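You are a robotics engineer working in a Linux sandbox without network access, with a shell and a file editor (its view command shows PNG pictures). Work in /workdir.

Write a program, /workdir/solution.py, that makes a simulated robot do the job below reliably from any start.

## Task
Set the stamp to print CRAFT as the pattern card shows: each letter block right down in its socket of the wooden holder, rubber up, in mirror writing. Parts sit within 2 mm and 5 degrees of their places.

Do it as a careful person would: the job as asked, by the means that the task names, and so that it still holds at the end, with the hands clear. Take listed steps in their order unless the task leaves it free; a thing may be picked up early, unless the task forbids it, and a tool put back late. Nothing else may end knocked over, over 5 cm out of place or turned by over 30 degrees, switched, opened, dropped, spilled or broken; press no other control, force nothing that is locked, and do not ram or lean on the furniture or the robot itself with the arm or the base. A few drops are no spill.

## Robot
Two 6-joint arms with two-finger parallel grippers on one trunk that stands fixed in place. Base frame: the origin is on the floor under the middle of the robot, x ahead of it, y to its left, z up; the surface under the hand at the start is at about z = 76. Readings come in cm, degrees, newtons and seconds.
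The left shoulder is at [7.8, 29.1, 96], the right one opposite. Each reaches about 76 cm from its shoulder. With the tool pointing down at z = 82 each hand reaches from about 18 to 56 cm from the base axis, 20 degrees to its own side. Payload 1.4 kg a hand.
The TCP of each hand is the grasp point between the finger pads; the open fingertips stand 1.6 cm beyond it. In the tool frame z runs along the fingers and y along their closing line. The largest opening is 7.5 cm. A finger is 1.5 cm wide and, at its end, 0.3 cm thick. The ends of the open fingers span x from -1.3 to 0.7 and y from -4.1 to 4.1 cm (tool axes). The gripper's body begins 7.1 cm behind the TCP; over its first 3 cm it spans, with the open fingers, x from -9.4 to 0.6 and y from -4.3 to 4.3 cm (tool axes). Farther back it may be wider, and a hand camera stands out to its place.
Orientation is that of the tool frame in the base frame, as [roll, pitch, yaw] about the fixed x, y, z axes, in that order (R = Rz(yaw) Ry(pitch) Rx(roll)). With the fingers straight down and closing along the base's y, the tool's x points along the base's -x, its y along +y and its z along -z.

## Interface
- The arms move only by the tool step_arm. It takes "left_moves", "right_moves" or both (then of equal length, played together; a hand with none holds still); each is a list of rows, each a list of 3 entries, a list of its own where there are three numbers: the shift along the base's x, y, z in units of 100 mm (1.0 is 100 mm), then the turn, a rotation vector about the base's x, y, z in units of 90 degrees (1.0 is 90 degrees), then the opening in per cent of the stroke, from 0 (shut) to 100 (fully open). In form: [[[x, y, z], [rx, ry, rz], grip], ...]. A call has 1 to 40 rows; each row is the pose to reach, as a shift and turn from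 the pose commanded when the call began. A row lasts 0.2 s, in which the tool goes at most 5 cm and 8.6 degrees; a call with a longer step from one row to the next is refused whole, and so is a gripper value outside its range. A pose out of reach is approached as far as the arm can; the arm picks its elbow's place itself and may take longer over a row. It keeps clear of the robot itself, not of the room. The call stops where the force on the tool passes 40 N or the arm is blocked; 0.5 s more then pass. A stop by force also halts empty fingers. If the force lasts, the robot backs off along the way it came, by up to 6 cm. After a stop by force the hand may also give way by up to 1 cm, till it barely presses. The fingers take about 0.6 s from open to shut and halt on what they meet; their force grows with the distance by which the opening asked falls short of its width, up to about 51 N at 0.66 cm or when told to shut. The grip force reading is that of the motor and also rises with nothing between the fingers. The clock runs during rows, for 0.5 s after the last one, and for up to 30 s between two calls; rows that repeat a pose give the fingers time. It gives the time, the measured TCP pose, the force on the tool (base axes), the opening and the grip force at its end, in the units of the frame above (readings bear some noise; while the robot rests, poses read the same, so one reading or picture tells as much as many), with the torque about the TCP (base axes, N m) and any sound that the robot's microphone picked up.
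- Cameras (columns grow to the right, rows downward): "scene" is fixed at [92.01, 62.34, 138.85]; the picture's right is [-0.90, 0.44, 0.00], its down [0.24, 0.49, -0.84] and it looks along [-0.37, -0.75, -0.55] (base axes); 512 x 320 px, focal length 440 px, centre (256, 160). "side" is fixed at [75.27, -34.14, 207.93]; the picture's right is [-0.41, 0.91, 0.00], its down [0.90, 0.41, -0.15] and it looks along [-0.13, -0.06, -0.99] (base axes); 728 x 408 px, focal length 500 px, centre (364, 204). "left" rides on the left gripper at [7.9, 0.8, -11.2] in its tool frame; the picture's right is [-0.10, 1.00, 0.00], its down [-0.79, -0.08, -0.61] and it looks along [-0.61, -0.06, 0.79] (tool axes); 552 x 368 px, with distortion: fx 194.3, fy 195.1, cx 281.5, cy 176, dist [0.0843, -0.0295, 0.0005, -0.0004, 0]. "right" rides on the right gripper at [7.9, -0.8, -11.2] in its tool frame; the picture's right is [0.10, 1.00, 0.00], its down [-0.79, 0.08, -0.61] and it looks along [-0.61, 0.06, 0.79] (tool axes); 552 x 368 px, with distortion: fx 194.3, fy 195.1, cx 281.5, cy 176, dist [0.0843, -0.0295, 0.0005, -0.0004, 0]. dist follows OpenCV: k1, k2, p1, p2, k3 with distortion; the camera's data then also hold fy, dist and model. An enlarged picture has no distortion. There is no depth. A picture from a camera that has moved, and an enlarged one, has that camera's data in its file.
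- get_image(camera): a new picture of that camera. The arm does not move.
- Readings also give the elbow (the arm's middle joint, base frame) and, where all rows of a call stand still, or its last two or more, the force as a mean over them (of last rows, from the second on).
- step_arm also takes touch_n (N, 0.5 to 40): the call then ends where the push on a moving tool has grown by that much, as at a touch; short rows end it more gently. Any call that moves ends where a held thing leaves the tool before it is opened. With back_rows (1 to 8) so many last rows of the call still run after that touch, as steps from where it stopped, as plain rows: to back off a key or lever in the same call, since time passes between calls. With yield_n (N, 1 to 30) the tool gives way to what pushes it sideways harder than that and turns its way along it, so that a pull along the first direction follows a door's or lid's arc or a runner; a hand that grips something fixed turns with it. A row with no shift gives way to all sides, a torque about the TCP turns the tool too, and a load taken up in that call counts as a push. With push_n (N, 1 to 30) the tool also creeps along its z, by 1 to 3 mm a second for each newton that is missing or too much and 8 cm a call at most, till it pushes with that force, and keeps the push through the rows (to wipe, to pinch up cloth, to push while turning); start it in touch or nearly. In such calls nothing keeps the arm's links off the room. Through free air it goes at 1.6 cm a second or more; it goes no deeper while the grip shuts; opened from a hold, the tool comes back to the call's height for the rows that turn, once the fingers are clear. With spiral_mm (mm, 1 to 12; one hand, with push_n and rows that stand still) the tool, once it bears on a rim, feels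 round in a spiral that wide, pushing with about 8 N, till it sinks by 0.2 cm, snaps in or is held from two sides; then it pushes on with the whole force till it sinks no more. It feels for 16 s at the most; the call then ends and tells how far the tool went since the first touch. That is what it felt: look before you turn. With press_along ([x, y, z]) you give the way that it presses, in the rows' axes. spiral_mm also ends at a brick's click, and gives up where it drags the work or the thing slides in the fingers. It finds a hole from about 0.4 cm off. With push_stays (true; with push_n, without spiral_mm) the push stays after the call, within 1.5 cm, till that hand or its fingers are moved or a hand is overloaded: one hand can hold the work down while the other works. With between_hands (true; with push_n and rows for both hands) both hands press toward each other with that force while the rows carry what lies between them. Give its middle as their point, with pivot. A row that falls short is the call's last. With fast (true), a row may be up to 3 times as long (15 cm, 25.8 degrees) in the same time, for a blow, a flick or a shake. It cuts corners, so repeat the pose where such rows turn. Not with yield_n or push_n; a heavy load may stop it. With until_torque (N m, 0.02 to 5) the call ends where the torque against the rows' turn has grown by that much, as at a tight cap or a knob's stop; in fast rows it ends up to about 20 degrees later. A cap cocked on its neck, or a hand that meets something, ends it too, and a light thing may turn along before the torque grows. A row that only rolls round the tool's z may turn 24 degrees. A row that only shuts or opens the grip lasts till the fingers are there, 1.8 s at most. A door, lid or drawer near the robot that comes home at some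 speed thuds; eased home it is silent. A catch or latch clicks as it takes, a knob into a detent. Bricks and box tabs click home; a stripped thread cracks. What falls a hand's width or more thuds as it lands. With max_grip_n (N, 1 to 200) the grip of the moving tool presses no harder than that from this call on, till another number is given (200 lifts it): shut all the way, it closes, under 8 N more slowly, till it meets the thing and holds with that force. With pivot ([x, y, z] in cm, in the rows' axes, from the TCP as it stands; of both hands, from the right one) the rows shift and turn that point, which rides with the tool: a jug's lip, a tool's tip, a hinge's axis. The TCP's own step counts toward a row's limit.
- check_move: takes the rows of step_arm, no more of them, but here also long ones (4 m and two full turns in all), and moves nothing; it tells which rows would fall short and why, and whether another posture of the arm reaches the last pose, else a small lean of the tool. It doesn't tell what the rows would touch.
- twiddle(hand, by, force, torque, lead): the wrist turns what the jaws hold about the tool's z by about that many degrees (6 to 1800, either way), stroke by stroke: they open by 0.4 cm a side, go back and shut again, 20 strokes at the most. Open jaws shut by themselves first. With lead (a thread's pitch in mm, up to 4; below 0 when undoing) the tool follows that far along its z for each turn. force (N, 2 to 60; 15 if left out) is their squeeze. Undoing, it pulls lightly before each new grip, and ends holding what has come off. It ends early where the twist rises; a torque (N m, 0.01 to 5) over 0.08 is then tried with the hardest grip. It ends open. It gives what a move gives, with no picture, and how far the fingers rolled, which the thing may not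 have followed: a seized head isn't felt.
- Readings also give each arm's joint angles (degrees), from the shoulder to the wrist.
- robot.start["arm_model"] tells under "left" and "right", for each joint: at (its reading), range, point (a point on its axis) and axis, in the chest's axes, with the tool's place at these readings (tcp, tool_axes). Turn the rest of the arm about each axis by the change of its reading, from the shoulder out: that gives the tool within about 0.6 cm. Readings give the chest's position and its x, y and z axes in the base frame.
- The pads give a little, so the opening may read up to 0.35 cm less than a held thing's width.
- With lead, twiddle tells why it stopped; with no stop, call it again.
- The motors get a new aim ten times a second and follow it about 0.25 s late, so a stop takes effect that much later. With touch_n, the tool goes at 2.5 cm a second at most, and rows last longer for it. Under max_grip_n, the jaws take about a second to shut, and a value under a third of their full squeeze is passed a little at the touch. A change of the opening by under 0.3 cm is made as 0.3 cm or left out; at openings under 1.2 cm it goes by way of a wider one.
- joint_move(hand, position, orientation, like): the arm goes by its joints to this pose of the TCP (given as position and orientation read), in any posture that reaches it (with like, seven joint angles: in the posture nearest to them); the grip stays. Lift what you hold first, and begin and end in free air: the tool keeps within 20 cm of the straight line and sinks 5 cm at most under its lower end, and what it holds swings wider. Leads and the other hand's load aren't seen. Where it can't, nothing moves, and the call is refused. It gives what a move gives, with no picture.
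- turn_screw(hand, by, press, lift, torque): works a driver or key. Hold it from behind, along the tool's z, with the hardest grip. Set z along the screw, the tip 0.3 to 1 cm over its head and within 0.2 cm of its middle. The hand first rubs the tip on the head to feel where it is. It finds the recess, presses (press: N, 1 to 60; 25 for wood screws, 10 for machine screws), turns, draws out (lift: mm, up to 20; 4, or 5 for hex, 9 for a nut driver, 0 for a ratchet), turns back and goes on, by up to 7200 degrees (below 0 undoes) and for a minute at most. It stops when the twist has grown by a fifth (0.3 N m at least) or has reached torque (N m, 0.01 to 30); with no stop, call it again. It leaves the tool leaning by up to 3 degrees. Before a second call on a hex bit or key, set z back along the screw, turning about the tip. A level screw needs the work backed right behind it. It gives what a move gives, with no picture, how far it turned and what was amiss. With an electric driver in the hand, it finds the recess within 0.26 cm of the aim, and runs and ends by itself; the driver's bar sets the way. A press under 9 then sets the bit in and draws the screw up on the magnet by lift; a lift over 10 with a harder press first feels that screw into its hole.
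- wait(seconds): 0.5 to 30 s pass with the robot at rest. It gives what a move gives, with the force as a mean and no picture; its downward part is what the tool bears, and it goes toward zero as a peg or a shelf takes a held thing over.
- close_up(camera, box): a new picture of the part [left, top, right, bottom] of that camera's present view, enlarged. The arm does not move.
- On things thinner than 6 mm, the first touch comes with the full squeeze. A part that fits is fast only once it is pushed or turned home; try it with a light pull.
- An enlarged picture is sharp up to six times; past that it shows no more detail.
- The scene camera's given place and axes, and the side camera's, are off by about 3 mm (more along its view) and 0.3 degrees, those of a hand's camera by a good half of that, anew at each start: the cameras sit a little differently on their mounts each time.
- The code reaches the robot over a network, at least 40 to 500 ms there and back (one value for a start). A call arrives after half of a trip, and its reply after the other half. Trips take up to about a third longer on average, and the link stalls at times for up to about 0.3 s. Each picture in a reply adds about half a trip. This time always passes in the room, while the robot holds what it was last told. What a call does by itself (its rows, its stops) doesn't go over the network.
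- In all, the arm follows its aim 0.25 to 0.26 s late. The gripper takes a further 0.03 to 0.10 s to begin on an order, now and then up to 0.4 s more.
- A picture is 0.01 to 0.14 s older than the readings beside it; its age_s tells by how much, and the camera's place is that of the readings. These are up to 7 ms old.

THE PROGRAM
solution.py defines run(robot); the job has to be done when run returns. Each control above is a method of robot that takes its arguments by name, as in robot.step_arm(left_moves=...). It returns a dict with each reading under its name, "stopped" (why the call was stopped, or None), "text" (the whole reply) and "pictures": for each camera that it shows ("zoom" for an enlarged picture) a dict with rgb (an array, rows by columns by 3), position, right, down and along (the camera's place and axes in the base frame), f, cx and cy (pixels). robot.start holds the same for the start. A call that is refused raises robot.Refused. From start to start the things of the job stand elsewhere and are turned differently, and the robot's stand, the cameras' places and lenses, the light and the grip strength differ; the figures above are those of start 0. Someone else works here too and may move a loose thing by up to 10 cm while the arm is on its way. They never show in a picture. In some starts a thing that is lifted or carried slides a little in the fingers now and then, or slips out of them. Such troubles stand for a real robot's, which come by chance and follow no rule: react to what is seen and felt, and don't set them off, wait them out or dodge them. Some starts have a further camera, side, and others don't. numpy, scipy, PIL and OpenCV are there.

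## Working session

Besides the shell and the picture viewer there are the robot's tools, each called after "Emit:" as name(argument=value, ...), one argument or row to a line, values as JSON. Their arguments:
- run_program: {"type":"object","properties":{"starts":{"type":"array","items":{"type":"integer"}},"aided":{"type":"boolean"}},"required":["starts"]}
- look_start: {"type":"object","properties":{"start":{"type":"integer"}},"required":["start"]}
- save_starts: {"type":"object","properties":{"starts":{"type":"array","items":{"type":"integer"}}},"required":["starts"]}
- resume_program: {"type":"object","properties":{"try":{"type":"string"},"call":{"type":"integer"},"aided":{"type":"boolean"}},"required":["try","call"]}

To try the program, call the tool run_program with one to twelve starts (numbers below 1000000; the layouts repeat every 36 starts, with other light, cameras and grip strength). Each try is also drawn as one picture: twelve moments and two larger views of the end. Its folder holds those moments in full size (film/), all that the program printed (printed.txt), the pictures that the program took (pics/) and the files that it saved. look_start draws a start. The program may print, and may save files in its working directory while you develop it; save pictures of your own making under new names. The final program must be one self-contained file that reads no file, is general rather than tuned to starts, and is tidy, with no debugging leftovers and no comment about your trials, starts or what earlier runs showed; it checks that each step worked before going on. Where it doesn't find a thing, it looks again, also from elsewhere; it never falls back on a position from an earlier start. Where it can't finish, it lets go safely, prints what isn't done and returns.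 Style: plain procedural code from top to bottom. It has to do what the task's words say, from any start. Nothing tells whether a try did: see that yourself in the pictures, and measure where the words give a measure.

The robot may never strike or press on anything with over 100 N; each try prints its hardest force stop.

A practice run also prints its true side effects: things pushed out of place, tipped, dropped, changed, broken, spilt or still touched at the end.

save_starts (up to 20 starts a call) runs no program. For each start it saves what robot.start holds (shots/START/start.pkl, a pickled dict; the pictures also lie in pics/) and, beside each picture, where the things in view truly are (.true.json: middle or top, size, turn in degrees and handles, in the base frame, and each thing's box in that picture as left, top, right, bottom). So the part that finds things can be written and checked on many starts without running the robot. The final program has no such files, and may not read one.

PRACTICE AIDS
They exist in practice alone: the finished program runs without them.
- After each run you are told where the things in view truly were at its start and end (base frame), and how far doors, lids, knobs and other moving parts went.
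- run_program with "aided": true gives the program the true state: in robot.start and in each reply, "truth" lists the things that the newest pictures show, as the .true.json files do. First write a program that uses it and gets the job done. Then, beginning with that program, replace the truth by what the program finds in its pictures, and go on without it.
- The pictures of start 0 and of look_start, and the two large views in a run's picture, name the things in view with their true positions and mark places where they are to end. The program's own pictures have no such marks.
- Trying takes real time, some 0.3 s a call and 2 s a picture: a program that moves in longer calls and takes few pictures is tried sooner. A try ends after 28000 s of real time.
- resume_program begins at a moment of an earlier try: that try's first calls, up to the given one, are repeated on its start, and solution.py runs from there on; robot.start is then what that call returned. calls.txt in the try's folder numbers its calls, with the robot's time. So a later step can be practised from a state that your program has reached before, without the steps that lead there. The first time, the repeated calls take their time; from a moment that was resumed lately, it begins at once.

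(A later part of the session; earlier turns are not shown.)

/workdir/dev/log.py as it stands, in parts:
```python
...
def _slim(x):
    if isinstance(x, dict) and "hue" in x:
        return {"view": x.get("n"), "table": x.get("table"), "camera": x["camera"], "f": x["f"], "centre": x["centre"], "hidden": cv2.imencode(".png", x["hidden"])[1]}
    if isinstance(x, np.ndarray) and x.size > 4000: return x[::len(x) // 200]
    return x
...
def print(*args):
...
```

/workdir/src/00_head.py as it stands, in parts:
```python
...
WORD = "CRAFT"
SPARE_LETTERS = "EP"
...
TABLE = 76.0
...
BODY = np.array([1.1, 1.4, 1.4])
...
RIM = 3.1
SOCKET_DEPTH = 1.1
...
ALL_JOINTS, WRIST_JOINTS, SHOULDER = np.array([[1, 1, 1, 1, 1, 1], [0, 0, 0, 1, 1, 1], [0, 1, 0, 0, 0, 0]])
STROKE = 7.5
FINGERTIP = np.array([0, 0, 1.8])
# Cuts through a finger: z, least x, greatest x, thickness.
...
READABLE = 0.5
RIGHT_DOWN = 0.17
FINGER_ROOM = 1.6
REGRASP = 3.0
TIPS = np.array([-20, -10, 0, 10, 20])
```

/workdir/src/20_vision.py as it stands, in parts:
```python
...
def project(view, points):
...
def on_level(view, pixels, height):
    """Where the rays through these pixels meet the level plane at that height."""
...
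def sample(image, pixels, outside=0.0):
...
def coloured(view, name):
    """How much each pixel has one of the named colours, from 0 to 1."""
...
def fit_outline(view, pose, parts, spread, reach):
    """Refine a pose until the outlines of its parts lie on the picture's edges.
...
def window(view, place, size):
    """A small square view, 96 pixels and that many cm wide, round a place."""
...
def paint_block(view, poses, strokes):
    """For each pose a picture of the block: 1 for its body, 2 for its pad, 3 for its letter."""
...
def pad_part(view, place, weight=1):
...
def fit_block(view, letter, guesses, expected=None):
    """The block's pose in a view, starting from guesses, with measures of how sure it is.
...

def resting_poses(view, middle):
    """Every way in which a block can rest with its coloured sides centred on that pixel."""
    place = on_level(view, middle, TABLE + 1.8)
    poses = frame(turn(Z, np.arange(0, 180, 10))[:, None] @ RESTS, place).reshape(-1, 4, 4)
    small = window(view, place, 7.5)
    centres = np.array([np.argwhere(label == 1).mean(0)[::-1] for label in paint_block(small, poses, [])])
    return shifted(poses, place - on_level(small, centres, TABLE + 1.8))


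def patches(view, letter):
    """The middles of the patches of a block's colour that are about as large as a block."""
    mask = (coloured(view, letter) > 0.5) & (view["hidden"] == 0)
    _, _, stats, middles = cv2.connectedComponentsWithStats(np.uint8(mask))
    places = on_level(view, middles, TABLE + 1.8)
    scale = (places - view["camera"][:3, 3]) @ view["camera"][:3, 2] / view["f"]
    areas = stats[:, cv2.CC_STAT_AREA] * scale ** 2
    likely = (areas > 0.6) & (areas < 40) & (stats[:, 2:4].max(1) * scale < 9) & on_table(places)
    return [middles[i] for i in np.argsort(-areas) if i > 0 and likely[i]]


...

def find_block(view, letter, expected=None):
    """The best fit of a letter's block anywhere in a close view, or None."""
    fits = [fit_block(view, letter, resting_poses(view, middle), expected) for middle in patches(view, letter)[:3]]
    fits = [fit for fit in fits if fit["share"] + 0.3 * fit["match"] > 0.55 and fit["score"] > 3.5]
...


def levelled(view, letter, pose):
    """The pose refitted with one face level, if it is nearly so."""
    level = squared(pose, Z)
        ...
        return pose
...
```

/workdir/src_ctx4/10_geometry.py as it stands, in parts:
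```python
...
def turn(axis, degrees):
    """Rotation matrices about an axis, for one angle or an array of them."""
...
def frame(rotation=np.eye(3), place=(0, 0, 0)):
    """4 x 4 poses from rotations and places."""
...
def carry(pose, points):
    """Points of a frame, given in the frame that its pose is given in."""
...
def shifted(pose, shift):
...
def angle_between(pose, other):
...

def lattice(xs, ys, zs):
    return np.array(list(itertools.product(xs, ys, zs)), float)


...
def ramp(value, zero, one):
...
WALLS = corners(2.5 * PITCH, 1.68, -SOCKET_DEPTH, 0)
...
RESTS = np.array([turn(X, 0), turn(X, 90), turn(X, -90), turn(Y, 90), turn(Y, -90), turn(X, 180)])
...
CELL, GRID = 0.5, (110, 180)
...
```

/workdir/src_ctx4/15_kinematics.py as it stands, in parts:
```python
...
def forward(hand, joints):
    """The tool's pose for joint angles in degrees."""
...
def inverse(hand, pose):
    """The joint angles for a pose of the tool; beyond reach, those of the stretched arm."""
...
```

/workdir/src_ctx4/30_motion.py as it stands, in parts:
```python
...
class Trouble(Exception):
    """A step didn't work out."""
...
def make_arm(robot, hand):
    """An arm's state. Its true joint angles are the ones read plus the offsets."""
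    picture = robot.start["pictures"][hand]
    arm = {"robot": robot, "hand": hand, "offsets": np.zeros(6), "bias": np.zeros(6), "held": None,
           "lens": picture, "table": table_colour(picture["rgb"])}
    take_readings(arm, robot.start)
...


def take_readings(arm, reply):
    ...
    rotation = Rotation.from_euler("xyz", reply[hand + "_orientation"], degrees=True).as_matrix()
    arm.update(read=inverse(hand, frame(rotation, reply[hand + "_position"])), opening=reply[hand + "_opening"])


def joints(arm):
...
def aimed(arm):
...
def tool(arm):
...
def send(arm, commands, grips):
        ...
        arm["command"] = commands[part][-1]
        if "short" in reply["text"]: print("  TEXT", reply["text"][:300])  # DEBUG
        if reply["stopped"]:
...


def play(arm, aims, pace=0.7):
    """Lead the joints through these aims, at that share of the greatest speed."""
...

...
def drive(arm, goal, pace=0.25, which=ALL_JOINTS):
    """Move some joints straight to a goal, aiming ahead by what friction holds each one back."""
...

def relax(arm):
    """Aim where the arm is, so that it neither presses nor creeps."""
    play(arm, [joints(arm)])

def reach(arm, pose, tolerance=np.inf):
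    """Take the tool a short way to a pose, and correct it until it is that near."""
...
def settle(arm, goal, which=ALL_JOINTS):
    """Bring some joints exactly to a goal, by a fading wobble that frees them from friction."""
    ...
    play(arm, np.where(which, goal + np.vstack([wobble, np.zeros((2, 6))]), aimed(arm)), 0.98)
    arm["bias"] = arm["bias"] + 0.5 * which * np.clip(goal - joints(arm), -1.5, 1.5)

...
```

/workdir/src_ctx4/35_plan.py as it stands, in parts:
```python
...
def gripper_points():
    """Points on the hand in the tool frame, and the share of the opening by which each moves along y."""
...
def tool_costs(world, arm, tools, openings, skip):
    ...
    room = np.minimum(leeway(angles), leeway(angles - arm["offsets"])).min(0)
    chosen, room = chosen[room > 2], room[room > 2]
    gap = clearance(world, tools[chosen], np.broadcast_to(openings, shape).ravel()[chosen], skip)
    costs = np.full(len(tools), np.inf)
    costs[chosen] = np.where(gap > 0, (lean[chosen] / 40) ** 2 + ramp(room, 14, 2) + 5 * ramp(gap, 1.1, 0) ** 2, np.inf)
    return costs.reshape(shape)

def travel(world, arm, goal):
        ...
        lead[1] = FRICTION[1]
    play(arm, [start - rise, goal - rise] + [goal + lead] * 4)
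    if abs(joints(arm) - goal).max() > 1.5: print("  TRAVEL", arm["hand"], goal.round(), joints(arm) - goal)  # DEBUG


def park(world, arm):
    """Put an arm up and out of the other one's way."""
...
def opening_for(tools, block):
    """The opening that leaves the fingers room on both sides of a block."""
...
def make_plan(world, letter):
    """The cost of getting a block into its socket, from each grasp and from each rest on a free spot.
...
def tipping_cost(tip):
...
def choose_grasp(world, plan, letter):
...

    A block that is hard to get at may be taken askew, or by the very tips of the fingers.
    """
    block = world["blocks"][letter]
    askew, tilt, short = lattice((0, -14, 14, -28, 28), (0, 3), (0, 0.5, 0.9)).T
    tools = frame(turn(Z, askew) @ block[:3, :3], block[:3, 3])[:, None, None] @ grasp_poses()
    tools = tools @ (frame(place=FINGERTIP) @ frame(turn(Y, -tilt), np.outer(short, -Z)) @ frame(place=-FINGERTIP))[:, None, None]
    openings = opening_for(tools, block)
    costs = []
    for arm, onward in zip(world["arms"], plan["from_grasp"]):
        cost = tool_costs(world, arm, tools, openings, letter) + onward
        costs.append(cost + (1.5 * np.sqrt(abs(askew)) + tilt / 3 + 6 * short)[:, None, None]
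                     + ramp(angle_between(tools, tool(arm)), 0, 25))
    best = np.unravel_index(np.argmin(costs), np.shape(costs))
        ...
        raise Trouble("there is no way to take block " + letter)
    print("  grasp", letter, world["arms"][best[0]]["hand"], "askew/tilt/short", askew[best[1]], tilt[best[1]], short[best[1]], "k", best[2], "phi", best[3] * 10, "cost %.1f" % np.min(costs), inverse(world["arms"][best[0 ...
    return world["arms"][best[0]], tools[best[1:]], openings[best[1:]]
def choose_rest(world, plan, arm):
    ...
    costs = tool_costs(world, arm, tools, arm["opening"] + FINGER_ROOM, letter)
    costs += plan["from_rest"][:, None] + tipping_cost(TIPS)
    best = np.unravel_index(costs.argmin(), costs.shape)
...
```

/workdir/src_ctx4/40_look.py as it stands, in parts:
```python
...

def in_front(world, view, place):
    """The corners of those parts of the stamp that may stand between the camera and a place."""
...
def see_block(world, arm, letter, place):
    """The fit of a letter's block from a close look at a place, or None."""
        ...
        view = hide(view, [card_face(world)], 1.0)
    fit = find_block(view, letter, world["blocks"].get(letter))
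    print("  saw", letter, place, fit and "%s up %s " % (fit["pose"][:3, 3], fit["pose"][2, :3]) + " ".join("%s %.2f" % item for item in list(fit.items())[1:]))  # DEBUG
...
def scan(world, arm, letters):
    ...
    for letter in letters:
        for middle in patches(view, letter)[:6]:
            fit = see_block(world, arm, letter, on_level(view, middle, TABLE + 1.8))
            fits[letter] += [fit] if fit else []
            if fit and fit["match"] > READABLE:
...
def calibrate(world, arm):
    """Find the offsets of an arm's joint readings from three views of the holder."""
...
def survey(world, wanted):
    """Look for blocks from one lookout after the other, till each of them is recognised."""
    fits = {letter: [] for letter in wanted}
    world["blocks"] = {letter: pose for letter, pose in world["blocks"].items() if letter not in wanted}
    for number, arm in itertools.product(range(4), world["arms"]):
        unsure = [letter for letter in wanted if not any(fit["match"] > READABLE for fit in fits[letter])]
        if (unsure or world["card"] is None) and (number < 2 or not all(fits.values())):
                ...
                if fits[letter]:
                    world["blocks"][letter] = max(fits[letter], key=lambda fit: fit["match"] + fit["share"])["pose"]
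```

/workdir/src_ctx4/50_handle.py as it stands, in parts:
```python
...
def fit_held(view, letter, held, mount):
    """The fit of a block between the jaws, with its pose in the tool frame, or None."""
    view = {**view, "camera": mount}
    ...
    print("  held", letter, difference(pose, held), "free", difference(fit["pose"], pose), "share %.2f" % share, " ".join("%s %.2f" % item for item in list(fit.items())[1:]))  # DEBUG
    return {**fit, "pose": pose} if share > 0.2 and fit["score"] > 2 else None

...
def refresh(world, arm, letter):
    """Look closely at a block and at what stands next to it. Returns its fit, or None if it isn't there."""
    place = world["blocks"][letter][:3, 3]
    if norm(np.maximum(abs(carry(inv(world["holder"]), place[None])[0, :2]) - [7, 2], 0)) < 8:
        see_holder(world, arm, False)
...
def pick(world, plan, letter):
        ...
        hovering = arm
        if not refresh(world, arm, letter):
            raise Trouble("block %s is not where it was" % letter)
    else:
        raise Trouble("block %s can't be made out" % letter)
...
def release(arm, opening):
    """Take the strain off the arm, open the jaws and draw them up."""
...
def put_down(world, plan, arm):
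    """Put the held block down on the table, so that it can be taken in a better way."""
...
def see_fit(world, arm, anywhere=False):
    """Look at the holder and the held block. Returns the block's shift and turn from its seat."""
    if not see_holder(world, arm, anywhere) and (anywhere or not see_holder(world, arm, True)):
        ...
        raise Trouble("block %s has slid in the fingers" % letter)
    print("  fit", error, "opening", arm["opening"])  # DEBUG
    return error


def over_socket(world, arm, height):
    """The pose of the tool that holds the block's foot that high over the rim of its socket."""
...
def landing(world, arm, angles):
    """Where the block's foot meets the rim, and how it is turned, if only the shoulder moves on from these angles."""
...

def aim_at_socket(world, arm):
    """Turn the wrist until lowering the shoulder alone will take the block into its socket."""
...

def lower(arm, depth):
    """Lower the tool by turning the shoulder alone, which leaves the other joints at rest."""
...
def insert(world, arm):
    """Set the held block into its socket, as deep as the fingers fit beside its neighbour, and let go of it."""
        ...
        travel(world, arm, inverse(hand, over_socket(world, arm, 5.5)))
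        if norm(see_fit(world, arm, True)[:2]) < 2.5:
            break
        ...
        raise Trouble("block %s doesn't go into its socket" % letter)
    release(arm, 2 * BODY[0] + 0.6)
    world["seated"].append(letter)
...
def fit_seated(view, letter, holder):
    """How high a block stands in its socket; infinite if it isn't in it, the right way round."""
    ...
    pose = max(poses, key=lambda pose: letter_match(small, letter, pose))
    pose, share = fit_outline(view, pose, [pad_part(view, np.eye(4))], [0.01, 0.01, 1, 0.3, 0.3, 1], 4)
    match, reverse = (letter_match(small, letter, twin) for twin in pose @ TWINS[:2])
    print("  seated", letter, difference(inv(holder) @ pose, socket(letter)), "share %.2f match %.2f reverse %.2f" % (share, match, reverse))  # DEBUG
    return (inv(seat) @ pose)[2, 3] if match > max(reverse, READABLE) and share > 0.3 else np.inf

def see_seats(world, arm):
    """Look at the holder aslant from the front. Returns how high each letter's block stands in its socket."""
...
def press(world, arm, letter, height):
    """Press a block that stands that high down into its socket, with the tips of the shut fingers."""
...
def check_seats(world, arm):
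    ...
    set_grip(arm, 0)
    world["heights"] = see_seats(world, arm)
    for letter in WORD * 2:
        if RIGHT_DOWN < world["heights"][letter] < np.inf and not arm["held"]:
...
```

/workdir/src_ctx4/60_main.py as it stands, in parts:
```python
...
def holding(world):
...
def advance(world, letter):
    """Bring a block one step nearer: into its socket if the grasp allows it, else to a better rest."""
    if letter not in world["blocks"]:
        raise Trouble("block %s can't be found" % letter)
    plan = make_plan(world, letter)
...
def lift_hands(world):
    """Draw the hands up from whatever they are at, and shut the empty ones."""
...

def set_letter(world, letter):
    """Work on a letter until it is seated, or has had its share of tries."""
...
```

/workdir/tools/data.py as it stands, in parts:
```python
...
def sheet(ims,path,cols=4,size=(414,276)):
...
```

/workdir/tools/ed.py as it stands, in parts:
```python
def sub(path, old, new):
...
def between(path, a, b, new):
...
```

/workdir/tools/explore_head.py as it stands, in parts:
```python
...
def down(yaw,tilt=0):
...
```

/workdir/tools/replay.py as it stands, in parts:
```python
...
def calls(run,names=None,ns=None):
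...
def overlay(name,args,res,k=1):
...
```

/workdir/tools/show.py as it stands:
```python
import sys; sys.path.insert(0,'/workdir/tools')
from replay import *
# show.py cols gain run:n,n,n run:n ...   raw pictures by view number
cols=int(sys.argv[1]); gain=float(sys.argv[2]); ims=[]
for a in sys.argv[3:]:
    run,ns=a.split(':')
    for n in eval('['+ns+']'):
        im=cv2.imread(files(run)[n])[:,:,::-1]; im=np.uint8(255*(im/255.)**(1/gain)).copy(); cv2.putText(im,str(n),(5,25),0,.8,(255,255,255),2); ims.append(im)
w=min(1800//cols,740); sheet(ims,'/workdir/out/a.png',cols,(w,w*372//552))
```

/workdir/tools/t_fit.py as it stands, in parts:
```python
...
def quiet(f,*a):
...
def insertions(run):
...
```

```bash
cd /workdir && for r in 016_start9 016_start31 015_start0; do grep -E "settled|landing|seated C" runs/$r/log.txt | awk '{$1=$1;print}' | sed -E 's/ expect.*//; s/seated C.*/----/; s/ -0.05 [-0-9.]+ [-0-9.]+ / /' | cut -c1-100 | head -44; done
```

```text
[45] landing [ 0.24 -0.56 -0.17] height 0.68
[45] settled [ 0.07 0.03 -0.03 -0.25 -0.14 0.05] step [-1.2 0.82 -0.13]
[47] landing [ 0.05 0.11 0.02] height 0.81
[47] settled [-0.1 0.07 0.03] step [ 0.25 0.1 -0.05]
[49] landing [ 0. -0.13 -0.07] height 0.76
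[49] settled [ 0.07 -0.04 0.06 0.18 -0.1 -0.01] step [-0.28 0.05 0.06]
[51] landing [ 0. -0.09 -0.04] height 0.76
[51] settled [-0.03 0.04 -0.13] step [-0.21 0.04 0.03]
[53] landing [-0.1 0.12 -0.26] height 0.79
[53] settled [-0.04 0.1 -0.16 0.22 0.08 -0.01] step [ 0.25 -0.22 0.37]
[56] ----
[59] ----
[95] landing [-0.05 -0.31 0.09] height 0.96
[95] settled [ 0.08 0.18 -0.27 0.32 -0.08 0.05] step [-0.65 -0.13 -0.07]
[97] landing [-0.01 -0.07 0.06] height 0.98
[102] ----
[121] landing [ 0.03 -0.3 -0.15] height 0.65
[121] settled [ 0.03 0.13 -0.17 0.16 0.2 0.18] step [-0.68 0.1 0.12]
[123] landing [-0.09 -0.02 0.18] height 0.70
[123] settled [ 0.05 0.01 -0.01 -0.36 0.05 -0.01] step [-0.05 -0.28 -0.09]
[125] landing [-0.04 0.17 0.07] height 0.74
[125] settled [-0.02 0.08 -0.16 -0.06 0.07 0.08] step [ 0.39 -0.11 -0.03]
[127] landing [-0.03 0.09 0.06] height 0.73
[127] settled [ 0.07 -0.03 0.09 0.08 -0.02 0.03] step [ 0.2 -0.08 -0.03]
[129] landing [-0. -0.08 0.02] height 0.70
[129] settled [-0.02 0.07 -0.06 -0.13 0.13 -0.05] step [-0.17 -0.02 -0.01]
[132] ----
[153] landing [ 0.17 -0.25 -0.02] height 0.46
[153] settled [ 0.05 0.08 0.08 -0.29 -0.16 -0.02] step [-0.58 0.42 -0.14]
[155] landing [ 0.06 0.07 0.69] height 0.43
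[155] settled [-0.02 0.03 -0.02] step [ 0.15 0.02 -0.74]
[157] landing [ 0.02 -0.02 -0.16] height 0.42
[162] ----
[182] landing [ 0.04 -0.52 0.08] height 0.62
[182] settled [-0.11 0.1 -0.12 0.08 0.12 -0.05] step [-1.16 -0.11 -0.05]
[184] landing [-0.05 -0.04 0.1 ] height 0.72
[189] ----
[46] landing [-0.04 -0.39 -0.23] height 0.80
[46] settled [ 0.06 -0.16 0.4 -0.12 0.05 -0.18] step [-0.8 0.15 0.2 ]
[48] landing [-0.08 -0.04 -0.07] height 0.74
[48] settled [ 0.07 -0.02 0.23 0.37 -0.05 -0.02] step [-0.1 -0.18 0.11]
[50] landing [-0.08 -0.19 -0.02] height 0.57
[50] settled [ 0.04 -0.08 0.2 -0.54 0.08 0.04] step [-0.42 -0.12 0.04]
[52] landing [-0.04 0.21 0.02] height 0.55
[52] settled [ 0.03 0.12 -0.27 0.29 -0.07 0.04] step [ 0.43 -0.23 0.02]
[54] landing [ 0.02 -0.44 0.09] height 0.56
[57] ----
[75] landing [-0.18 -0.37 0.27] height 0.45
[75] settled [ 0.06 -0.03 0.02 0.17 0.02 0. ] step [-0.81 -0.44 -0.18]
[77] landing [-0.02 -0.02 0.23] height 0.42
[82] ----
[86] ----
[114] landing [-0.05 -0.43 -0.4 ] height 0.81
[114] settled [ 0.05 -0.02 -0.06 0.22 0.07 0.02] step [-0.89 0.02 0.4 ]
[116] landing [-0.07 -0.03 0.1 ] height 0.82
[116] settled [ 0.16 0.01 -0.14 -0.23 -0.1 -0.05] step [-0.07 -0.2 -0.07]
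[118] landing [ 0.01 0.19 0.11] height 0.83
[118] settled [ 0.09 -0.02 -0.08 0.31 -0.01 -0.04] step [ 0.4 -0.02 -0.11]
[120] landing [-0.05 -0.1 -0.07] height 0.83
[120] settled [ 0.11 -0.07 0.09 -0.1 -0.02 -0.1 ] step [-0.21 -0.09 0.09]
[122] landing [-0.01 0.01 -0.01] height 0.83
[127] ----
[138] landing [ 0.09 -0.21 0.03] height 1.04
[138] settled [ 0.1 -0.06 0.22 -0.06 -0.09 -0.01] step [-0.43 0.26 -0.08]
[140] landing [ 0.01 -0.01 0. ] height 0.99
[145] ----
[165] landing [-0.03 -0.33 0.5 ] height 1.01
[165] settled [ 0.04 0.09 -0.12 0.1 0.04 -0.02] step [-0.67 -0.2 -0.48]
[167] landing [-0.04 0. 0.15] height 1.01
[172] ----
[30] ----
[59] landing [ 0.22 -0.34 -0.01] height 0.80
[59] settled [ 0.08 0.11 0.46 -0.21 -0.07 0.1 ] step [-0.82 0.12 -0.01]
[61] landing [ 0.1 -0.08 0.03] height 0.50
[61] settled [-0.02 0.13 -0.16 0.36 0.08 0.06] step [-0.23 0.16 -0.04]
[63] landing [ 0.02 -0.14 0.04] height 0.51
[63] settled [ 0.04 -0.03 0. -0.1 -0.02 -0.11] step [-0.26 -0.13 -0.04]
[65] landing [-0.02 0.05 -0.1 ] height 0.49
[68] ----
[79] landing [ 0.31 -0.31 -0.5 ] height 1.02
[79] settled [-0.14 -0.01 -0.01 -0.24 0.17 0.13] step [-0.98 0.3 0.42]
[81] landing [-0.09 0.02 -0.11] height 1.13
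[81] settled [-0.02 -0. 0.01 -0.11 0.09 -0.02] step [ 0.13 -0.13 0.16]
[83] landing [-0.05 0.03 -0.01] height 1.12
[86] ----
[97] landing [-0.21 -0.4 0.35] height 0.43
[97] settled [ 0.13 -0.03 0.12 0.12 -0.12 -0.05] step [-1. 0.28 -0.4 ]
[99] landing [-0.04 -0.08 0.23] height 0.42
[99] settled [ 0.03 -0.03 0.22 -0.12 0.08 0.03] step [-0.22 0.04 -0.25]
[101] landing [-0.03 -0.02 0.06] height 0.37
[106] ----
[117] landing [-0.08 -0.13 0.23] height 0.16
[117] settled [ 0.03 -0.25 -0.03 -0.13 0.05 0.08] step [-0.3 0.01 -0.17]
[119] landing [ 0.03 0.05 -0.03] height 0.45
[122] ----
[134] landing [-0.17 -0.25 -0.17] height 0.64
[134] settled [ 0.04 -0.09 0.22 0.08 0.09 -0.11] step [-0.6 0.08 0.19]
[136] landing [ 0.08 0.16 -0.94] height 0.36
[136] settled [ 0.06 -0.08 -0.25] step [0.46 0.08 0.93]
[138] landing [-0.08 -0.1 0.17] height 0.49
[138] settled [ 0.02 -0.03 0.01 0.11 -0.1 -0.15] step [-0.29 -0.03 -0.16]
[140] landing [-0.13 -0.19 0.39] height 0.64
[140] settled [ 0.02 -0. 0.33 -0.14 0.08 0.2 ] step [-0.52 -0.04 -0.37]
[142] landing [ 0.03 0.09 -0.27] height 0.35
[142] settled [-0.05 -0.15 0.25 -0.09 0.09 0.02] step [ 0.27 -0.37 0.27]
[150] landing [-0.28 -0.5 0.97] height 1.34
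[150] settled [ 0.11 0.05 -0.06 0.66 -0.07 -0.07] step [-1.27 0.05 -0.95]
[152] landing [-0.18 -0.27 -0.01] height 1.36
[152] settled [ 0.08 -0.01 0.07 -0.62 -0. 0.08] step [-0.66 0.06 0.03]
[154] landing [ 0.17 0.23 -0.1 ] height 1.35
[154] settled [ 0.02 0.01 -0.15] step [0.6 0. 0.08]
[156] landing [-0.11 -0.14 0.11] height 1.39
[156] settled [ 0.05 -0.04 0.1 0.13 0.01 -0. ] step [-0.38 -0.01 -0.1 ]
[158] landing [-0.08 -0.1 0.02] height 1.38
```

```bash
cd /workdir && cat > tools/t_seat.py <<'EOF'
from t_fit import *
def one(run):
    out=[]; H={}
    cs=list(calls(run,['fit_seated'])); done=list(insertions(run))
    for name,a,r in cs:
        n=a[0]['n']; seated=sorted({d[0] for d in done if d[3]<n},key=WORD.index)
        if n not in H: H[n]=quiet(fit_holder,a[0],np.tile(a[2],(8,1,1)),seated)
        if H[n] is None: out.append((run,n,a[1],None,None)); continue
        buf=io.StringIO()
        with contextlib.redirect_stdout(buf): h=fit_seated(a[0],a[1],H[n])
        s=buf.getvalue(); out.append((run,n,a[1],a[1] in seated,np.array(re.findall(r'-?\d+\.\d*',s),float)[[2,6,7,8]]))
    return out
from multiprocessing import Pool
out=sum(Pool(2).map(one,sys.argv[1:]),[])
print([o[:3] for o in out if o[3] is None])
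for l in WORD:
    for s in (True,False):
        v=np.array([o[4] for o in out if o[2]==l and o[3] is s])
        if len(v): print(l,s,len(v),'min',v.min(0),'p10',np.percentile(v,10,0),'med',np.median(v,0),'max',v.max(0))
for o in out:
    if o[3] and (abs(o[4][0])>.12 or o[4][2]<.65 or o[4][1]<.3) or o[3] is False and o[4][2]>.42: print(o)
EOF
export OMP_NUM_THREADS=1; python3 tools/t_seat.py $(ls runs | grep -E '^01[56]')
```

```text
[]
C True 71 min [0.   0.12 0.82 0.37] p10 [0.02 0.64 0.86 0.38] med [0.05 0.91 0.89 0.46] max [0.17 0.95 0.92 0.56]
C False 1 min [ 0.3   0.   -0.14  0.01] p10 [ 0.3   0.   -0.14  0.01] med [ 0.3   0.   -0.14  0.01] max [ 0.3   0.   -0.14  0.01]
R True 58 min [0.01 0.27 0.78 0.27] p10 [0.02 0.51 0.81 0.31] med [0.05 0.82 0.85 0.37] max [0.2  0.94 0.89 0.43]
R False 14 min [-0.    0.   -0.12 -0.02] p10 [ 0.    0.   -0.07  0.02] med [ 0.55  0.   -0.03  0.08] max [1.   0.   0.13 0.21]
A True 40 min [-0.06  0.43  0.81 -0.02] p10 [-0.05  0.47  0.85  0.03] med [0.   0.66 0.89 0.1 ] max [0.12 0.94 0.92 0.2 ]
A False 32 min [-0.    0.   -0.12 -0.31] p10 [ 0.    0.    0.08 -0.12] med [0.05 0.   0.27 0.  ] max [1.18 0.   0.35 0.33]
F True 29 min [-0.02  0.07  0.86 -0.04] p10 [-0.02  0.22  0.87 -0.02] med [0.01 0.64 0.9  0.06] max [0.14 0.93 0.91 0.12]
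F False 43 min [-0.   0.  -0.3 -0.3] p10 [ 0.    0.   -0.28  0.01] med [ 0.    0.   -0.04  0.14] max [1.2  0.04 0.3  0.34]
T True 14 min [-0.    0.    0.42 -0.06] p10 [0.02 0.   0.58 0.11] med [0.09 0.33 0.89 0.36] max [0.45 0.9  0.94 0.46]
T False 58 min [ 0.    0.   -0.22 -0.06] p10 [ 0.    0.   -0.17  0.18] med [ 0.25  0.   -0.08  0.29] max [1.   0.   0.16 0.48]
('015_start0', 68, 'C', True, array([0.03, 0.21, 0.84, 0.47]))
('015_start0', 86, 'R', True, array([0.14, 0.94, 0.85, 0.28]))
('015_start0', 106, 'R', True, array([0.14, 0.86, 0.83, 0.38]))
('015_start0', 122, 'R', True, array([0.13, 0.53, 0.8 , 0.41]))
('015_start0', 122, 'F', True, array([0.14, 0.87, 0.88, 0.07]))
('015_start0', 161, 'T', True, array([-0.  ,  0.  ,  0.88,  0.36]))
('015_start10', 68, 'C', True, array([0.14, 0.88, 0.89, 0.48]))
('015_start10', 68, 'R', True, array([0.16, 0.87, 0.85, 0.31]))
('015_start19', 76, 'C', True, array([0.14, 0.83, 0.89, 0.5 ]))
('015_start7', 51, 'C', True, array([0.04, 0.18, 0.83, 0.37]))
('015_start7', 73, 'C', True, array([0.17, 0.83, 0.88, 0.49]))
('015_start7', 73, 'R', True, array([0.2 , 0.82, 0.82, 0.31]))
('015_start7', 124, 'F', True, array([-0.01,  0.08,  0.86,  0.09]))
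('016_start1', 72, 'C', True, array([0.15, 0.83, 0.88, 0.51]))
('016_start1', 72, 'R', True, array([0.13, 0.89, 0.85, 0.31]))
('016_start12', 51, 'C', True, array([0.17, 0.83, 0.88, 0.5 ]))
('016_start12', 118, 'R', True, array([0.14, 0.77, 0.79, 0.39]))
('016_start14', 53, 'C', True, array([0.05, 0.12, 0.84, 0.46]))
('016_start14', 159, 'F', True, array([0.02, 0.07, 0.87, 0.11]))
('016_start3', 99, 'R', True, array([0.13, 0.8 , 0.86, 0.33]))
('016_start3', 117, 'R', True, array([0.02, 0.27, 0.87, 0.37]))
('016_start31', 57, 'C', True, array([0.04, 0.13, 0.84, 0.38]))
('016_start31', 82, 'C', True, array([0.17, 0.84, 0.89, 0.51]))
('016_start31', 82, 'R', True, array([0.14, 0.82, 0.85, 0.33]))
('016_start31', 86, 'C', True, array([0.13, 0.83, 0.91, 0.49]))
('016_start31', 86, 'R', True, array([0.14, 0.57, 0.85, 0.37]))
('016_start31', 172, 'T', True, array([0.11, 0.  , 0.88, 0.46]))
('016_start5', 51, 'C', True, array([0.09, 0.2 , 0.85, 0.4 ]))
('016_start5', 136, 'F', True, array([0.01, 0.12, 0.86, 0.12]))
('016_start5', 163, 'F', True, array([0.02, 0.24, 0.87, 0.05]))
('016_start5', 163, 'T', True, array([ 0.2 ,  0.  ,  0.57, -0.06]))
('016_start5', 166, 'T', True, array([0.45, 0.17, 0.6 , 0.14]))
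('016_start5', 179, 'T', True, array([0.44, 0.14, 0.62, 0.16]))
('016_start5', 191, 'T', True, array([0.44, 0.22, 0.63, 0.15]))
('016_start5', 215, 'T', True, array([0.4 , 0.  , 0.42, 0.09]))
('016_start6', 74, 'C', True, array([0.13, 0.88, 0.88, 0.56]))
('016_start6', 74, 'R', True, array([0.13, 0.88, 0.82, 0.32]))
('016_start6', 104, 'R', True, array([0.14, 0.87, 0.8 , 0.36]))
('016_start9', 59, 'C', True, array([0.13, 0.84, 0.9 , 0.51]))
('016_start9', 102, 'C', True, array([0.13, 0.88, 0.88, 0.55]))
('016_start9', 132, 'R', True, array([0.15, 0.74, 0.82, 0.41]))
```

```bash
cd /workdir && tools/lg 016_start5 163 216 "seated|holder|saw [EP]" | cut -c1-150 | head -50; python3 tools/show.py 3 1.2 016_start5:163,166,168,215,191,200
```

```text
[163] Looking again: block T can't be found.
[168] saw T [45.37 -5.79 77.8 ] None
[169] saw T [ 79.77 -31.93 77.8 ] None
[176] saw T [45.68 -9.48 77.8 ] [ 46.69 -10.11 77.31] up [-0.14 -0.38 0.91] share 0.32 sure 2.90 match 0.80 score 6.10
[176] Looking again: there is no way to take block T.
[181] saw T [45.39 -5.79 77.8 ] None
[182] saw T [ 79.92 -31.99 77.8 ] None
[186] TRAVEL left [-33. 9. -23. -4. 8. 22.] [ 0.27 -0.19 1.59 -1.03 -0.1 -0.28]
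[188] saw T [45.69 -9.51 77.8 ] [46.5 -9.83 77.93] up [-0.03 -0.52 0.85] share 0.51 sure 3.60 match 0.92 score 6.50
[188] Looking again: there is no way to take block T.
[193] saw T [45.31 -5.77 77.8 ] None
[194] saw T [ 79.74 -32.08 77.8 ] None
[201] saw T [45.69 -9.47 77.8 ] None
[204] saw T [45.63 -9.7 77.8 ] None
[206] saw T [46.1 -5.76 77.8 ] [46.12 -6.55 78.45] up [-0.61 -0.23 0.76] share 0.68 sure 2.53 match 0.32 score 9.36
[206] grasp T right 0.0 0.0 0.0 k 1 phi 320 cost 9.1 [ 17. 65. -36. -26. 43. 32.]
[208] saw T [46.12 -6.55 78.45] [45.7 -3. 77.81] up [-0.15 -0.55 0.82] share 0.58 sure 8.09 match 0.70 score 7.81
[208] grasp T right 0.0 3.0 0.0 k 2 phi 340 cost 8.2 [ 21. 71. -46. -20. 46. 46.]
[210] saw T [45.7 -3. 77.81] [45.49 -3.56 78.5 ] up [-0.26 -0.59 0.76] share 0.72 sure 12.19 match 0.57 score 7.93
[210] grasp T right 0.0 3.0 0.0 k 2 phi 340 cost 9.4 [ 18. 70. -42. -20. 53. 51.]
[211] saw T [45.49 -3.56 78.5 ] None
[211] at grasp [-0.26 0.05 -0.36 -0.58 0.48 0.27] seen shift [0. 0. 0.]
[212] saw T [45.49 -3.56 78.5 ] None
[212] at grasp [ 0.04 -0.08 0.24 -0.19 -0.13 -0.14] seen shift [0. 0. 0.]
[212] opening 0.0 [-0.12 0.2 0.84 0.57 0.91 -0.45]
[212] Looking again: block T is not in the fingers.
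```

View /workdir/out/a.png

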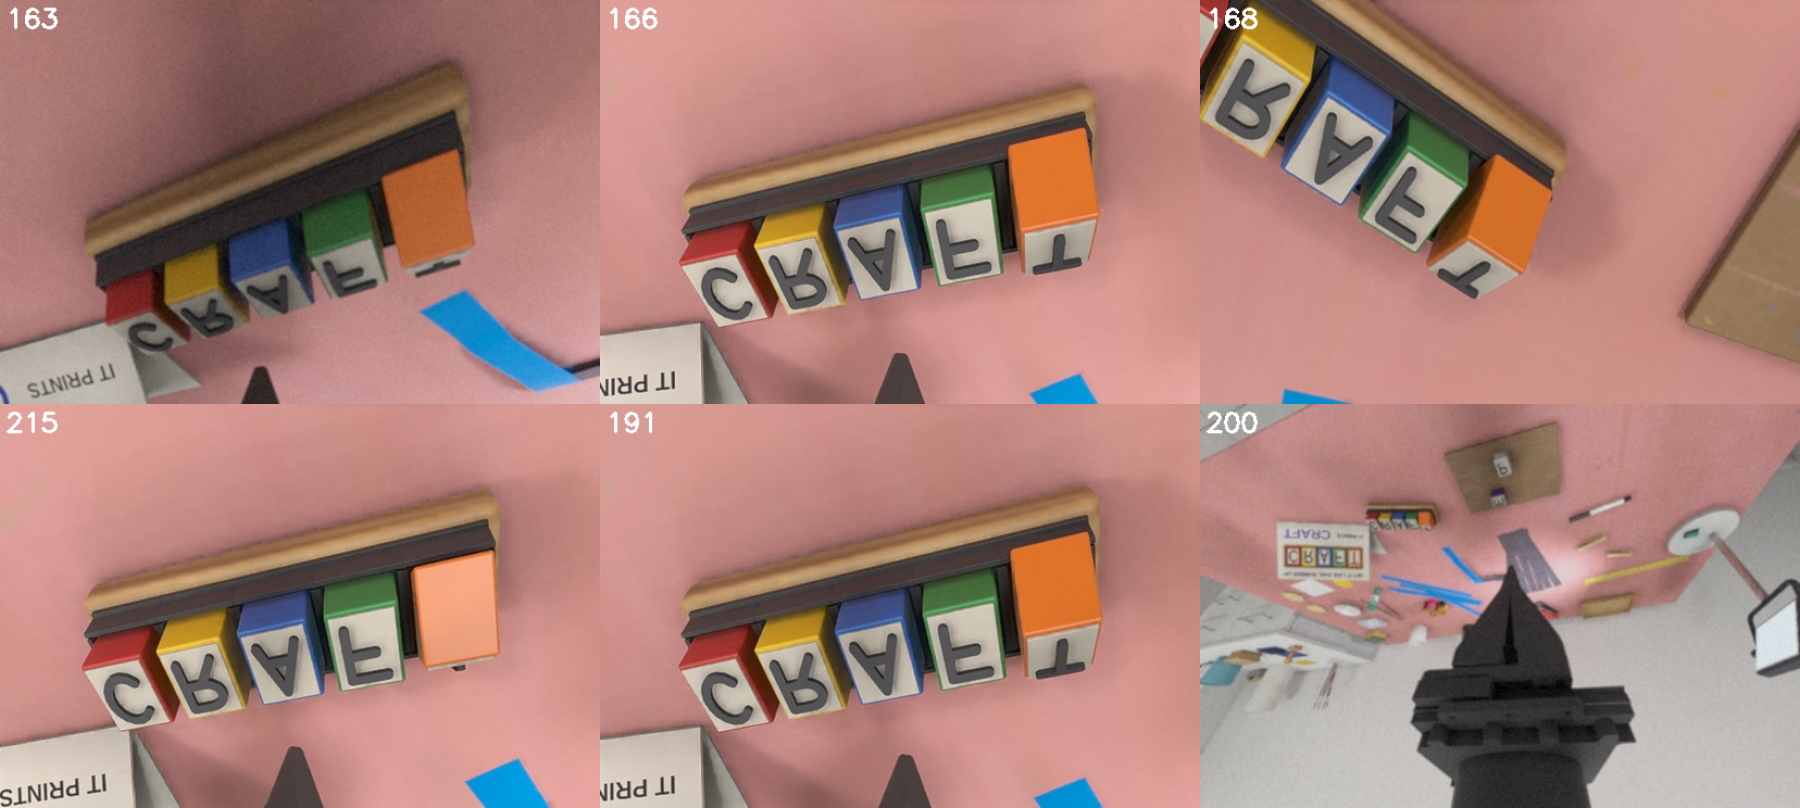

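```bash
cd /workdir && python3 - <<'EOF'
import sys; sys.path.insert(0,'tools')
from ed import *
# ---- motion
p='src/30_motion.py'
sub(p,'''"held": None,
           "lens": picture,''','''"held": None,
           "adrift": False, "missed": [], "lens": picture,''')
sub(p,'''    arm.update(read=inverse(hand, frame(rotation, reply[hand + "_position"])), opening=reply[hand + "_opening"])''',
'''    arm.update(read=inverse(hand, frame(rotation, reply[hand + "_position"])), opening=reply[hand + "_opening"],
               posture=reply[hand + "_joint angles"])''')
between(p,'        if "short" in reply','def play(','''        if reply["stopped"] or "out of reach" in reply["text"]:
            print("  TEXT", reply["text"][-600:], commands[-1])  # DEBUG
            arm.update(command=arm["read"], adrift=True, missed=arm["missed"] + [commands[-1]])
            raise Trouble("the %s arm didn't get there (%s)" % (hand, reply["stopped"] or "out of reach"))


def restate(arm):
    """Command the present pose outright: rows count from the robot's own aim, unknown after a call that ended early."""
    pose = forward(arm["hand"], arm["command"])
    angles = Rotation.from_matrix(pose[:3, :3]).as_euler("xyz", degrees=True)
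    reply = arm["robot"].joint_move(hand=arm["hand"], position=list(pose[:3, 3]), orientation=list(angles),
                                    like=arm["posture"])
    take_readings(arm, reply)
    arm["adrift"] = bool(reply["stopped"])


''')
sub(p,'''def relax(arm):
    """Aim where the arm is, so that it neither presses nor creeps."""
    play(arm, [joints(arm)])''','''def relax(arm, which=ALL_JOINTS):
    """Aim some joints where they are, so that they neither press nor creep."""
    play(arm, [np.where(which, joints(arm), aimed(arm))])''')
sub(p,'0.5 * which','0.35 * which')
# ---- plan
p='src/35_plan.py'
sub(p,'''    costs = np.full(len(tools), np.inf)
    costs[chosen] = np.where(gap > 0, (lean[chosen] / 40) ** 2 + ramp(room, 14, 2) + 5 * ramp(gap, 1.1, 0) ** 2, np.inf)
''','''    rear = tools[chosen, 0, 3] + (tools[chosen, 0, :3] @ gripper_points()[0].T).min(1)
    cost = (lean[chosen] / 40) ** 2 + ramp(room, 14, 2) + 5 * ramp(gap, 1.1, 0) ** 2 + 9 * ramp(rear, *TRUNK)
    cost += sum(6 * (abs(angles - missed).max(1) < 15) for missed in arm["missed"])
    costs = np.full(len(tools), np.inf)
    costs[chosen] = np.where(gap > 0, cost, np.inf)
''')
sub(p,'chosen, room = chosen[room > 2], room[room > 2]','chosen, angles, room = chosen[room > 2], angles[0, room > 2], room[room > 2]')
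sub(p,'''    play(arm, [start - rise, goal - rise] + [goal + lead] * 4)
''','''    play(arm, [start - rise, goal - rise] + [goal + lead] * 4)
    if arm["adrift"]:
        restate(arm)
''')
sub(p,'A block that is hard to get at may be taken askew, or by the very tips of the fingers.','A block that is hard to get at may be taken askew, by the very tips of the fingers, or with narrow jaws.')
sub(p,'''    askew, tilt, short = lattice((0, -14, 14, -28, 28), (0, 3), (0, 0.5, 0.9)).T
''','''    askew, tilt, short, narrow = lattice((0, -14, 14, -28, 28), (0, 3), (0, 0.5, 0.9), (0, 0.7, 1.2)).T
''')
sub(p,'    openings = opening_for(tools, block)\n','    openings = opening_for(tools, block) - narrow[:, None, None]\n    makeshift = 1.5 * np.sqrt(abs(askew)) + tilt / 3 + 6 * short + 5 * narrow ** 2\n')
sub(p,'''        costs.append(cost + (1.5 * np.sqrt(abs(askew)) + tilt / 3 + 6 * short)[:, None, None]
                     + ramp(angle_between(tools, tool(arm)), 0, 25))''','''        costs.append(cost + makeshift[:, None, None] + ramp(angle_between(tools, tool(arm)), 0, 25))''')
sub(p,'short[best[1]], "k"','short[best[1]], narrow[best[1]], "k"')
sub(p,'costs += plan["from_rest"][:, None] + tipping_cost(TIPS)','costs += np.minimum(plan["from_rest"], 100)[:, None] + tipping_cost(TIPS)')
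sub('src/10_geometry.py','''def lattice(xs, ys, zs):
    return np.array(list(itertools.product(xs, ys, zs)), float)''','''def lattice(*axes):
    return np.array(list(itertools.product(*axes)), float)''')
sub('src/00_head.py','STROKE = 7.5\n','TRUNK = (18.0, 11.0)\nSTROKE = 7.5\n')
sub('src/00_head.py','RIGHT_DOWN = 0.17\n','RIGHT_DOWN = 0.3\n')
# ---- vision
p='src/20_vision.py'
between(p,'def resting_poses','def patches','''def block_guesses(view, middle, height, rotations):
    """Poses of a block at about that height, with its coloured sides centred on that pixel."""
    place = on_level(view, middle, height)
    poses = frame(rotations.reshape(-1, 3, 3), place)
    small = window(view, place, 7.5)
    centres = np.array([np.argwhere(label == 1).mean(0)[::-1] for label in paint_block(small, poses, [])])
    return shifted(poses, place - on_level(small, centres, height))


''')
between(p,'def find_block','def levelled','''def find_block(view, letter, on_holder, expected):
    """The best fit of a letter's block anywhere in a close view, or None. On the holder it may lie any way."""
    height, rotations = TABLE + 1.8, turn(Z, np.arange(0, 180, 10))[:, None] @ RESTS
    if on_holder:
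        height, rotations = TABLE + RIM + BODY[2], Rotation.random(600, 0).as_matrix()
    fits = [fit_block(view, letter, block_guesses(view, middle, height, rotations), expected)
            for middle in patches(view, letter)[:3]]
    fits = [fit for fit in fits if fit["share"] + 0.3 * fit["match"] > 0.55 and fit["score"] > 3.5]
    return max(fits, key=lambda fit: fit["merit"], default=None)


''')
p='src/40_look.py'
sub(p,'find_block(view, letter, world["blocks"].get(letter))','find_block(view, letter, on_holder(world, place), world["blocks"].get(letter))')
sub(p,'def in_front(','''def from_holder(world, place):
    """How far a place lies beside the holder."""
    return norm(np.maximum(abs(carry(inv(world["holder"]), place[None])[0, :2]) - WALLS.max(0)[:2], 0))


def on_holder(world, place):
    return from_holder(world, place) < 1 and place[2] > TABLE + RIM - 0.3


def in_front(''')
sub(p,'''        for middle in patches(view, letter)[:6]:
            fit = see_block(world, arm, letter, on_level(view, middle, TABLE + 1.8))
''','''        for middle, raised in itertools.product(patches(view, letter)[:6], (True, False)):
            place = on_level(view, middle, TABLE + 1.8 + raised * RIM)
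            fit = raised == on_holder(world, place) and see_block(world, arm, letter, place)
''')
sub(p,'''                    world["blocks"][letter] = max(fits[letter], key=lambda fit: fit["match"] + fit["share"])["pose"]''','''                    world["blocks"][letter] = max(fits[letter], key=promise)["pose"]''')
sub(p,'''till each of them is recognised."""
''','''till each of them is recognised."""
    def promise(fit):
        return fit["match"] + fit["share"] - sum(norm(fit["pose"][:2, 3] - place[:2]) < 3 for place in world["vain"])

''')
# ---- handle
p='src/50_handle.py'
sub(p,'''    return {**fit, "pose": pose} if share''','''    front = lattice(np.linspace(-0.6, 0.6, 5), [-BODY[1]], np.arange(0.05 - BODY[2], 0, 0.05))
    sunk = BODY[2] * np.mean(sample(coloured(view, letter), project(view, carry(pose, front))) < 0.5)
    return {**fit, "pose": pose, "sunk": sunk} if share''')
sub(p,'''"""The fit of a block between the jaws, with its pose in the tool frame, or None."""''','''"""The fit of a block between the jaws, or None: its pose in the tool frame, and how much of its foot is hidden."""''')
sub(p,'if norm(np.maximum(abs(carry(inv(world["holder"]), place[None])[0, :2]) - [7, 2], 0)) < 8:','if from_holder(world, place) < 8:')
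sub(p,'''        if not refresh(world, arm, letter):
''','''        if not refresh(world, arm, letter):
            world["vain"].append(world["blocks"][letter][:3, 3])
''')
sub(p,'''Returns the block's shift and turn from its seat."""''','''Returns the block's shift from its seat, and how deep it is in."""''')
sub(p,'''"opening", arm["opening"])  # DEBUG
    return error
''','''"sunk %.2f" % fit["sunk"])  # DEBUG
    return error[:3], fit["sunk"]
''')
between(p,'def aim_at_socket','def lower','''def aim_at_socket(world, arm, aside):
    """Turn the wrist until lowering the shoulder alone will take the block into its socket, or that far behind it."""
    wrist = np.eye(6)[3:]

    def miss(step=np.zeros(3)):
        return landing(world, arm, joints(arm) + step @ wrist)[[0, 1, 5]] - aside * Y

    relax(arm)
    for _ in range(6):
        height = see_fit(world, arm)[0][2] - SOCKET_DEPTH
        print("  landing", miss(), "height %.2f" % height)  # DEBUG
        if norm(miss()[:2]) < 0.07 and abs(miss()[2]) < 1:
            return
        if height < 0.35:
            lower(arm, height - 0.7)
            relax(arm, SHOULDER)
        goal = joints(arm) + np.clip(least_squares(miss, np.zeros(3)).x, -3, 3) @ wrist
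        settle(arm, goal, WRIST_JOINTS)
        print("  settled", (joints(arm) - goal).round(2), "expect", miss())  # DEBUG


''')
between(p,'        if norm(see_fit(world, arm, True)','    release(arm, 2 * BODY[0] + 0.6)','''        if norm(see_fit(world, arm, True)[0][:2]) < 2.5:
            break
    for aside in (0, 0, 0.15, -0.15):
        reach(arm, over_socket(world, arm, 2.6), 0.3)
        see_fit(world, arm)
        reach(arm, over_socket(world, arm, 0.8))
        aim_at_socket(world, arm, aside)
        lower(arm, tool(arm)[2, 3] - over_socket(world, arm, -0.6)[2, 3])
        sunk = see_fit(world, arm)[1]
        if sunk < 0.45:
            drive(arm, inverse(hand, over_socket(world, arm, -SOCKET_DEPTH)), 0.1)
            sunk = see_fit(world, arm)[1]
        if sunk > 0.18:
            break
    else:
        raise Trouble("block %s doesn't go into its socket" % letter)
''')
sub(p,'''    pose, share = fit_outline(view, pose, [pad_part(view, np.eye(4))], [0.01, 0.01, 1, 0.3, 0.3, 1], 4)''','''    pose = fit_outline(view, pose, [pad_part(view, np.eye(4))], [0.01, 0.01, 1, 0.3, 0.3, 1], 4)[0]''')
sub(p,'"share %.2f match %.2f reverse %.2f" % (share, match, reverse)','"match %.2f reverse %.2f" % (match, reverse)')
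sub(p,'if match > max(reverse, READABLE) and share > 0.3 else','if match > max(reverse, 0.65) else')
between(p,'    for letter in WORD * 2:','    world["blocks"] = {','''    for letter, share in itertools.product(WORD, (0.6, 1)):
        if share * RIGHT_DOWN < world["heights"][letter] < np.inf and not arm["held"]:
            print("Pressing block %s down." % letter)
            press(world, arm, letter, world["heights"][letter])
            world["heights"] = see_seats(world, arm)
    world["seated"] = [letter for letter in WORD if world["heights"][letter] <= RIGHT_DOWN]
''')
# ---- main
p='src/60_main.py'
between(p,'def set_letter','','''def attempt(world, step, *details):
    """Do a step of the job. Returns whether it worked."""
    try:
        step(world, *details)
    except (Trouble, world["robot"].Refused) as trouble:
        print("Trouble: %s." % trouble)
        return False
    return True


def prepare(world):
    """Calibrate the arms on the holder, and find the blocks."""
    lift_hands(world)
    for arm in world["arms"]:
        calibrate(world, arm)
    survey(world, WORD + SPARE_LETTERS)


def set_letter(world, letter):
    """Work on a letter until it is seated, or has had its share of tries."""
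    for _ in range(9):
        if letter in world["seated"]:
            return
        if not attempt(world, advance, letter):
            attempt(world, recover)
    any(attempt(world, let_go) for _ in range(3))


def let_go(world):
    """Put down what a hand still holds, and take both hands away."""
    lift_hands(world)
    arm = holding(world)
    if arm:
        put_down(world, make_plan(world, arm["held"][0]), arm)
    for arm in world["arms"]:
        park(world, arm)


def run(robot):
    world = {"robot": robot, "arms": [make_arm(robot, hand) for hand in ("right", "left")], "holder": None,
             "card": None, "blocks": {}, "seated": [], "vain": [], "free": np.zeros(GRID, bool)}
    if any(attempt(world, prepare) for _ in range(3)):
        for letter in WORD * 2:
            set_letter(world, letter)
    any(attempt(world, let_go) for _ in range(3))
    missing = [letter for letter in WORD if letter not in world["seated"]]
    print("Not set: %s." % ", ".join(missing) if missing else "The stamp is set to print %s." % WORD)
''')
s=open('src/50_handle.py').read().replace('world["heights"]','heights'); open('src/50_handle.py','w').write(s)
sub(p,'''    if letter not in world["blocks"]:
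        raise''','''    if holding(world) and holding(world)["held"][0] != letter:
        let_go(world)
    if letter not in world["blocks"]:
        raise''')
EOF
sed -i 's/    if isinstance(x, np.ndarray) and x.size > 4000/    if isinstance(x, list): return list(x)\n&/' dev/log.py
python3 tools/build.py dev/log.py && python3 -c "import solution" && rm -f log.txt
cat > tools/t_tilt.py <<'EOF'
from t_fit import *
ims=[]
for name,a,r in calls('016_start5',['find_block'],[168,176,188,201,204,206,208,210,217,224]):
    v={**a[0],'hidden':a[0]['hidden']*0}; t=time.time(); f=find_block(v,a[1],True,None)
    print(v['n'],a[1],f and (f['pose'][:3,3],f['pose'][2,:3],{k:round(float(x),2) for k,x in list(f.items())[1:]}),round(time.time()-t,1)); ims.append(overlay(name,[v],f))
sheet(ims,'out/a.png',4,(450,303))
EOF
python3 tools/t_tilt.py
```

```text
168 T (array([44.5 , -6.76, 80.68]), array([-0.02, -0.55,  0.84]), {'share': 0.69, 'merit': 14.04, 'sure': 5.99, 'match': 0.93, 'score': 10.11}) 0.2
176 T (array([44.77, -8.13, 80.58]), array([ 0.01, -0.51,  0.86]), {'share': 0.77, 'merit': 15.48, 'sure': 4.23, 'match': 0.84, 'score': 11.49}) 0.1
188 T (array([44.79, -8.17, 80.51]), array([-0.01, -0.53,  0.85]), {'share': 0.76, 'merit': 16.01, 'sure': 4.39, 'match': 0.9, 'score': 11.94}) 0.1
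201 T (array([44.81, -8.13, 80.53]), array([-0.  , -0.52,  0.85]), {'share': 0.77, 'merit': 15.7, 'sure': 4.26, 'match': 0.84, 'score': 11.7}) 0.1
204 T (array([44.56, -8.23, 80.31]), array([ 0.01, -0.51,  0.86]), {'share': 0.77, 'merit': 13.67, 'sure': 2.76, 'match': 0.87, 'score': 9.62}) 0.1
206 T (array([45.02, -7.57, 80.45]), array([-0.01, -0.54,  0.84]), {'share': 0.55, 'merit': 12.41, 'sure': 5.31, 'match': 0.88, 'score': 9.0}) 0.1
208 T None 0.2
210 T None 0.3
217 T None 0.0
```

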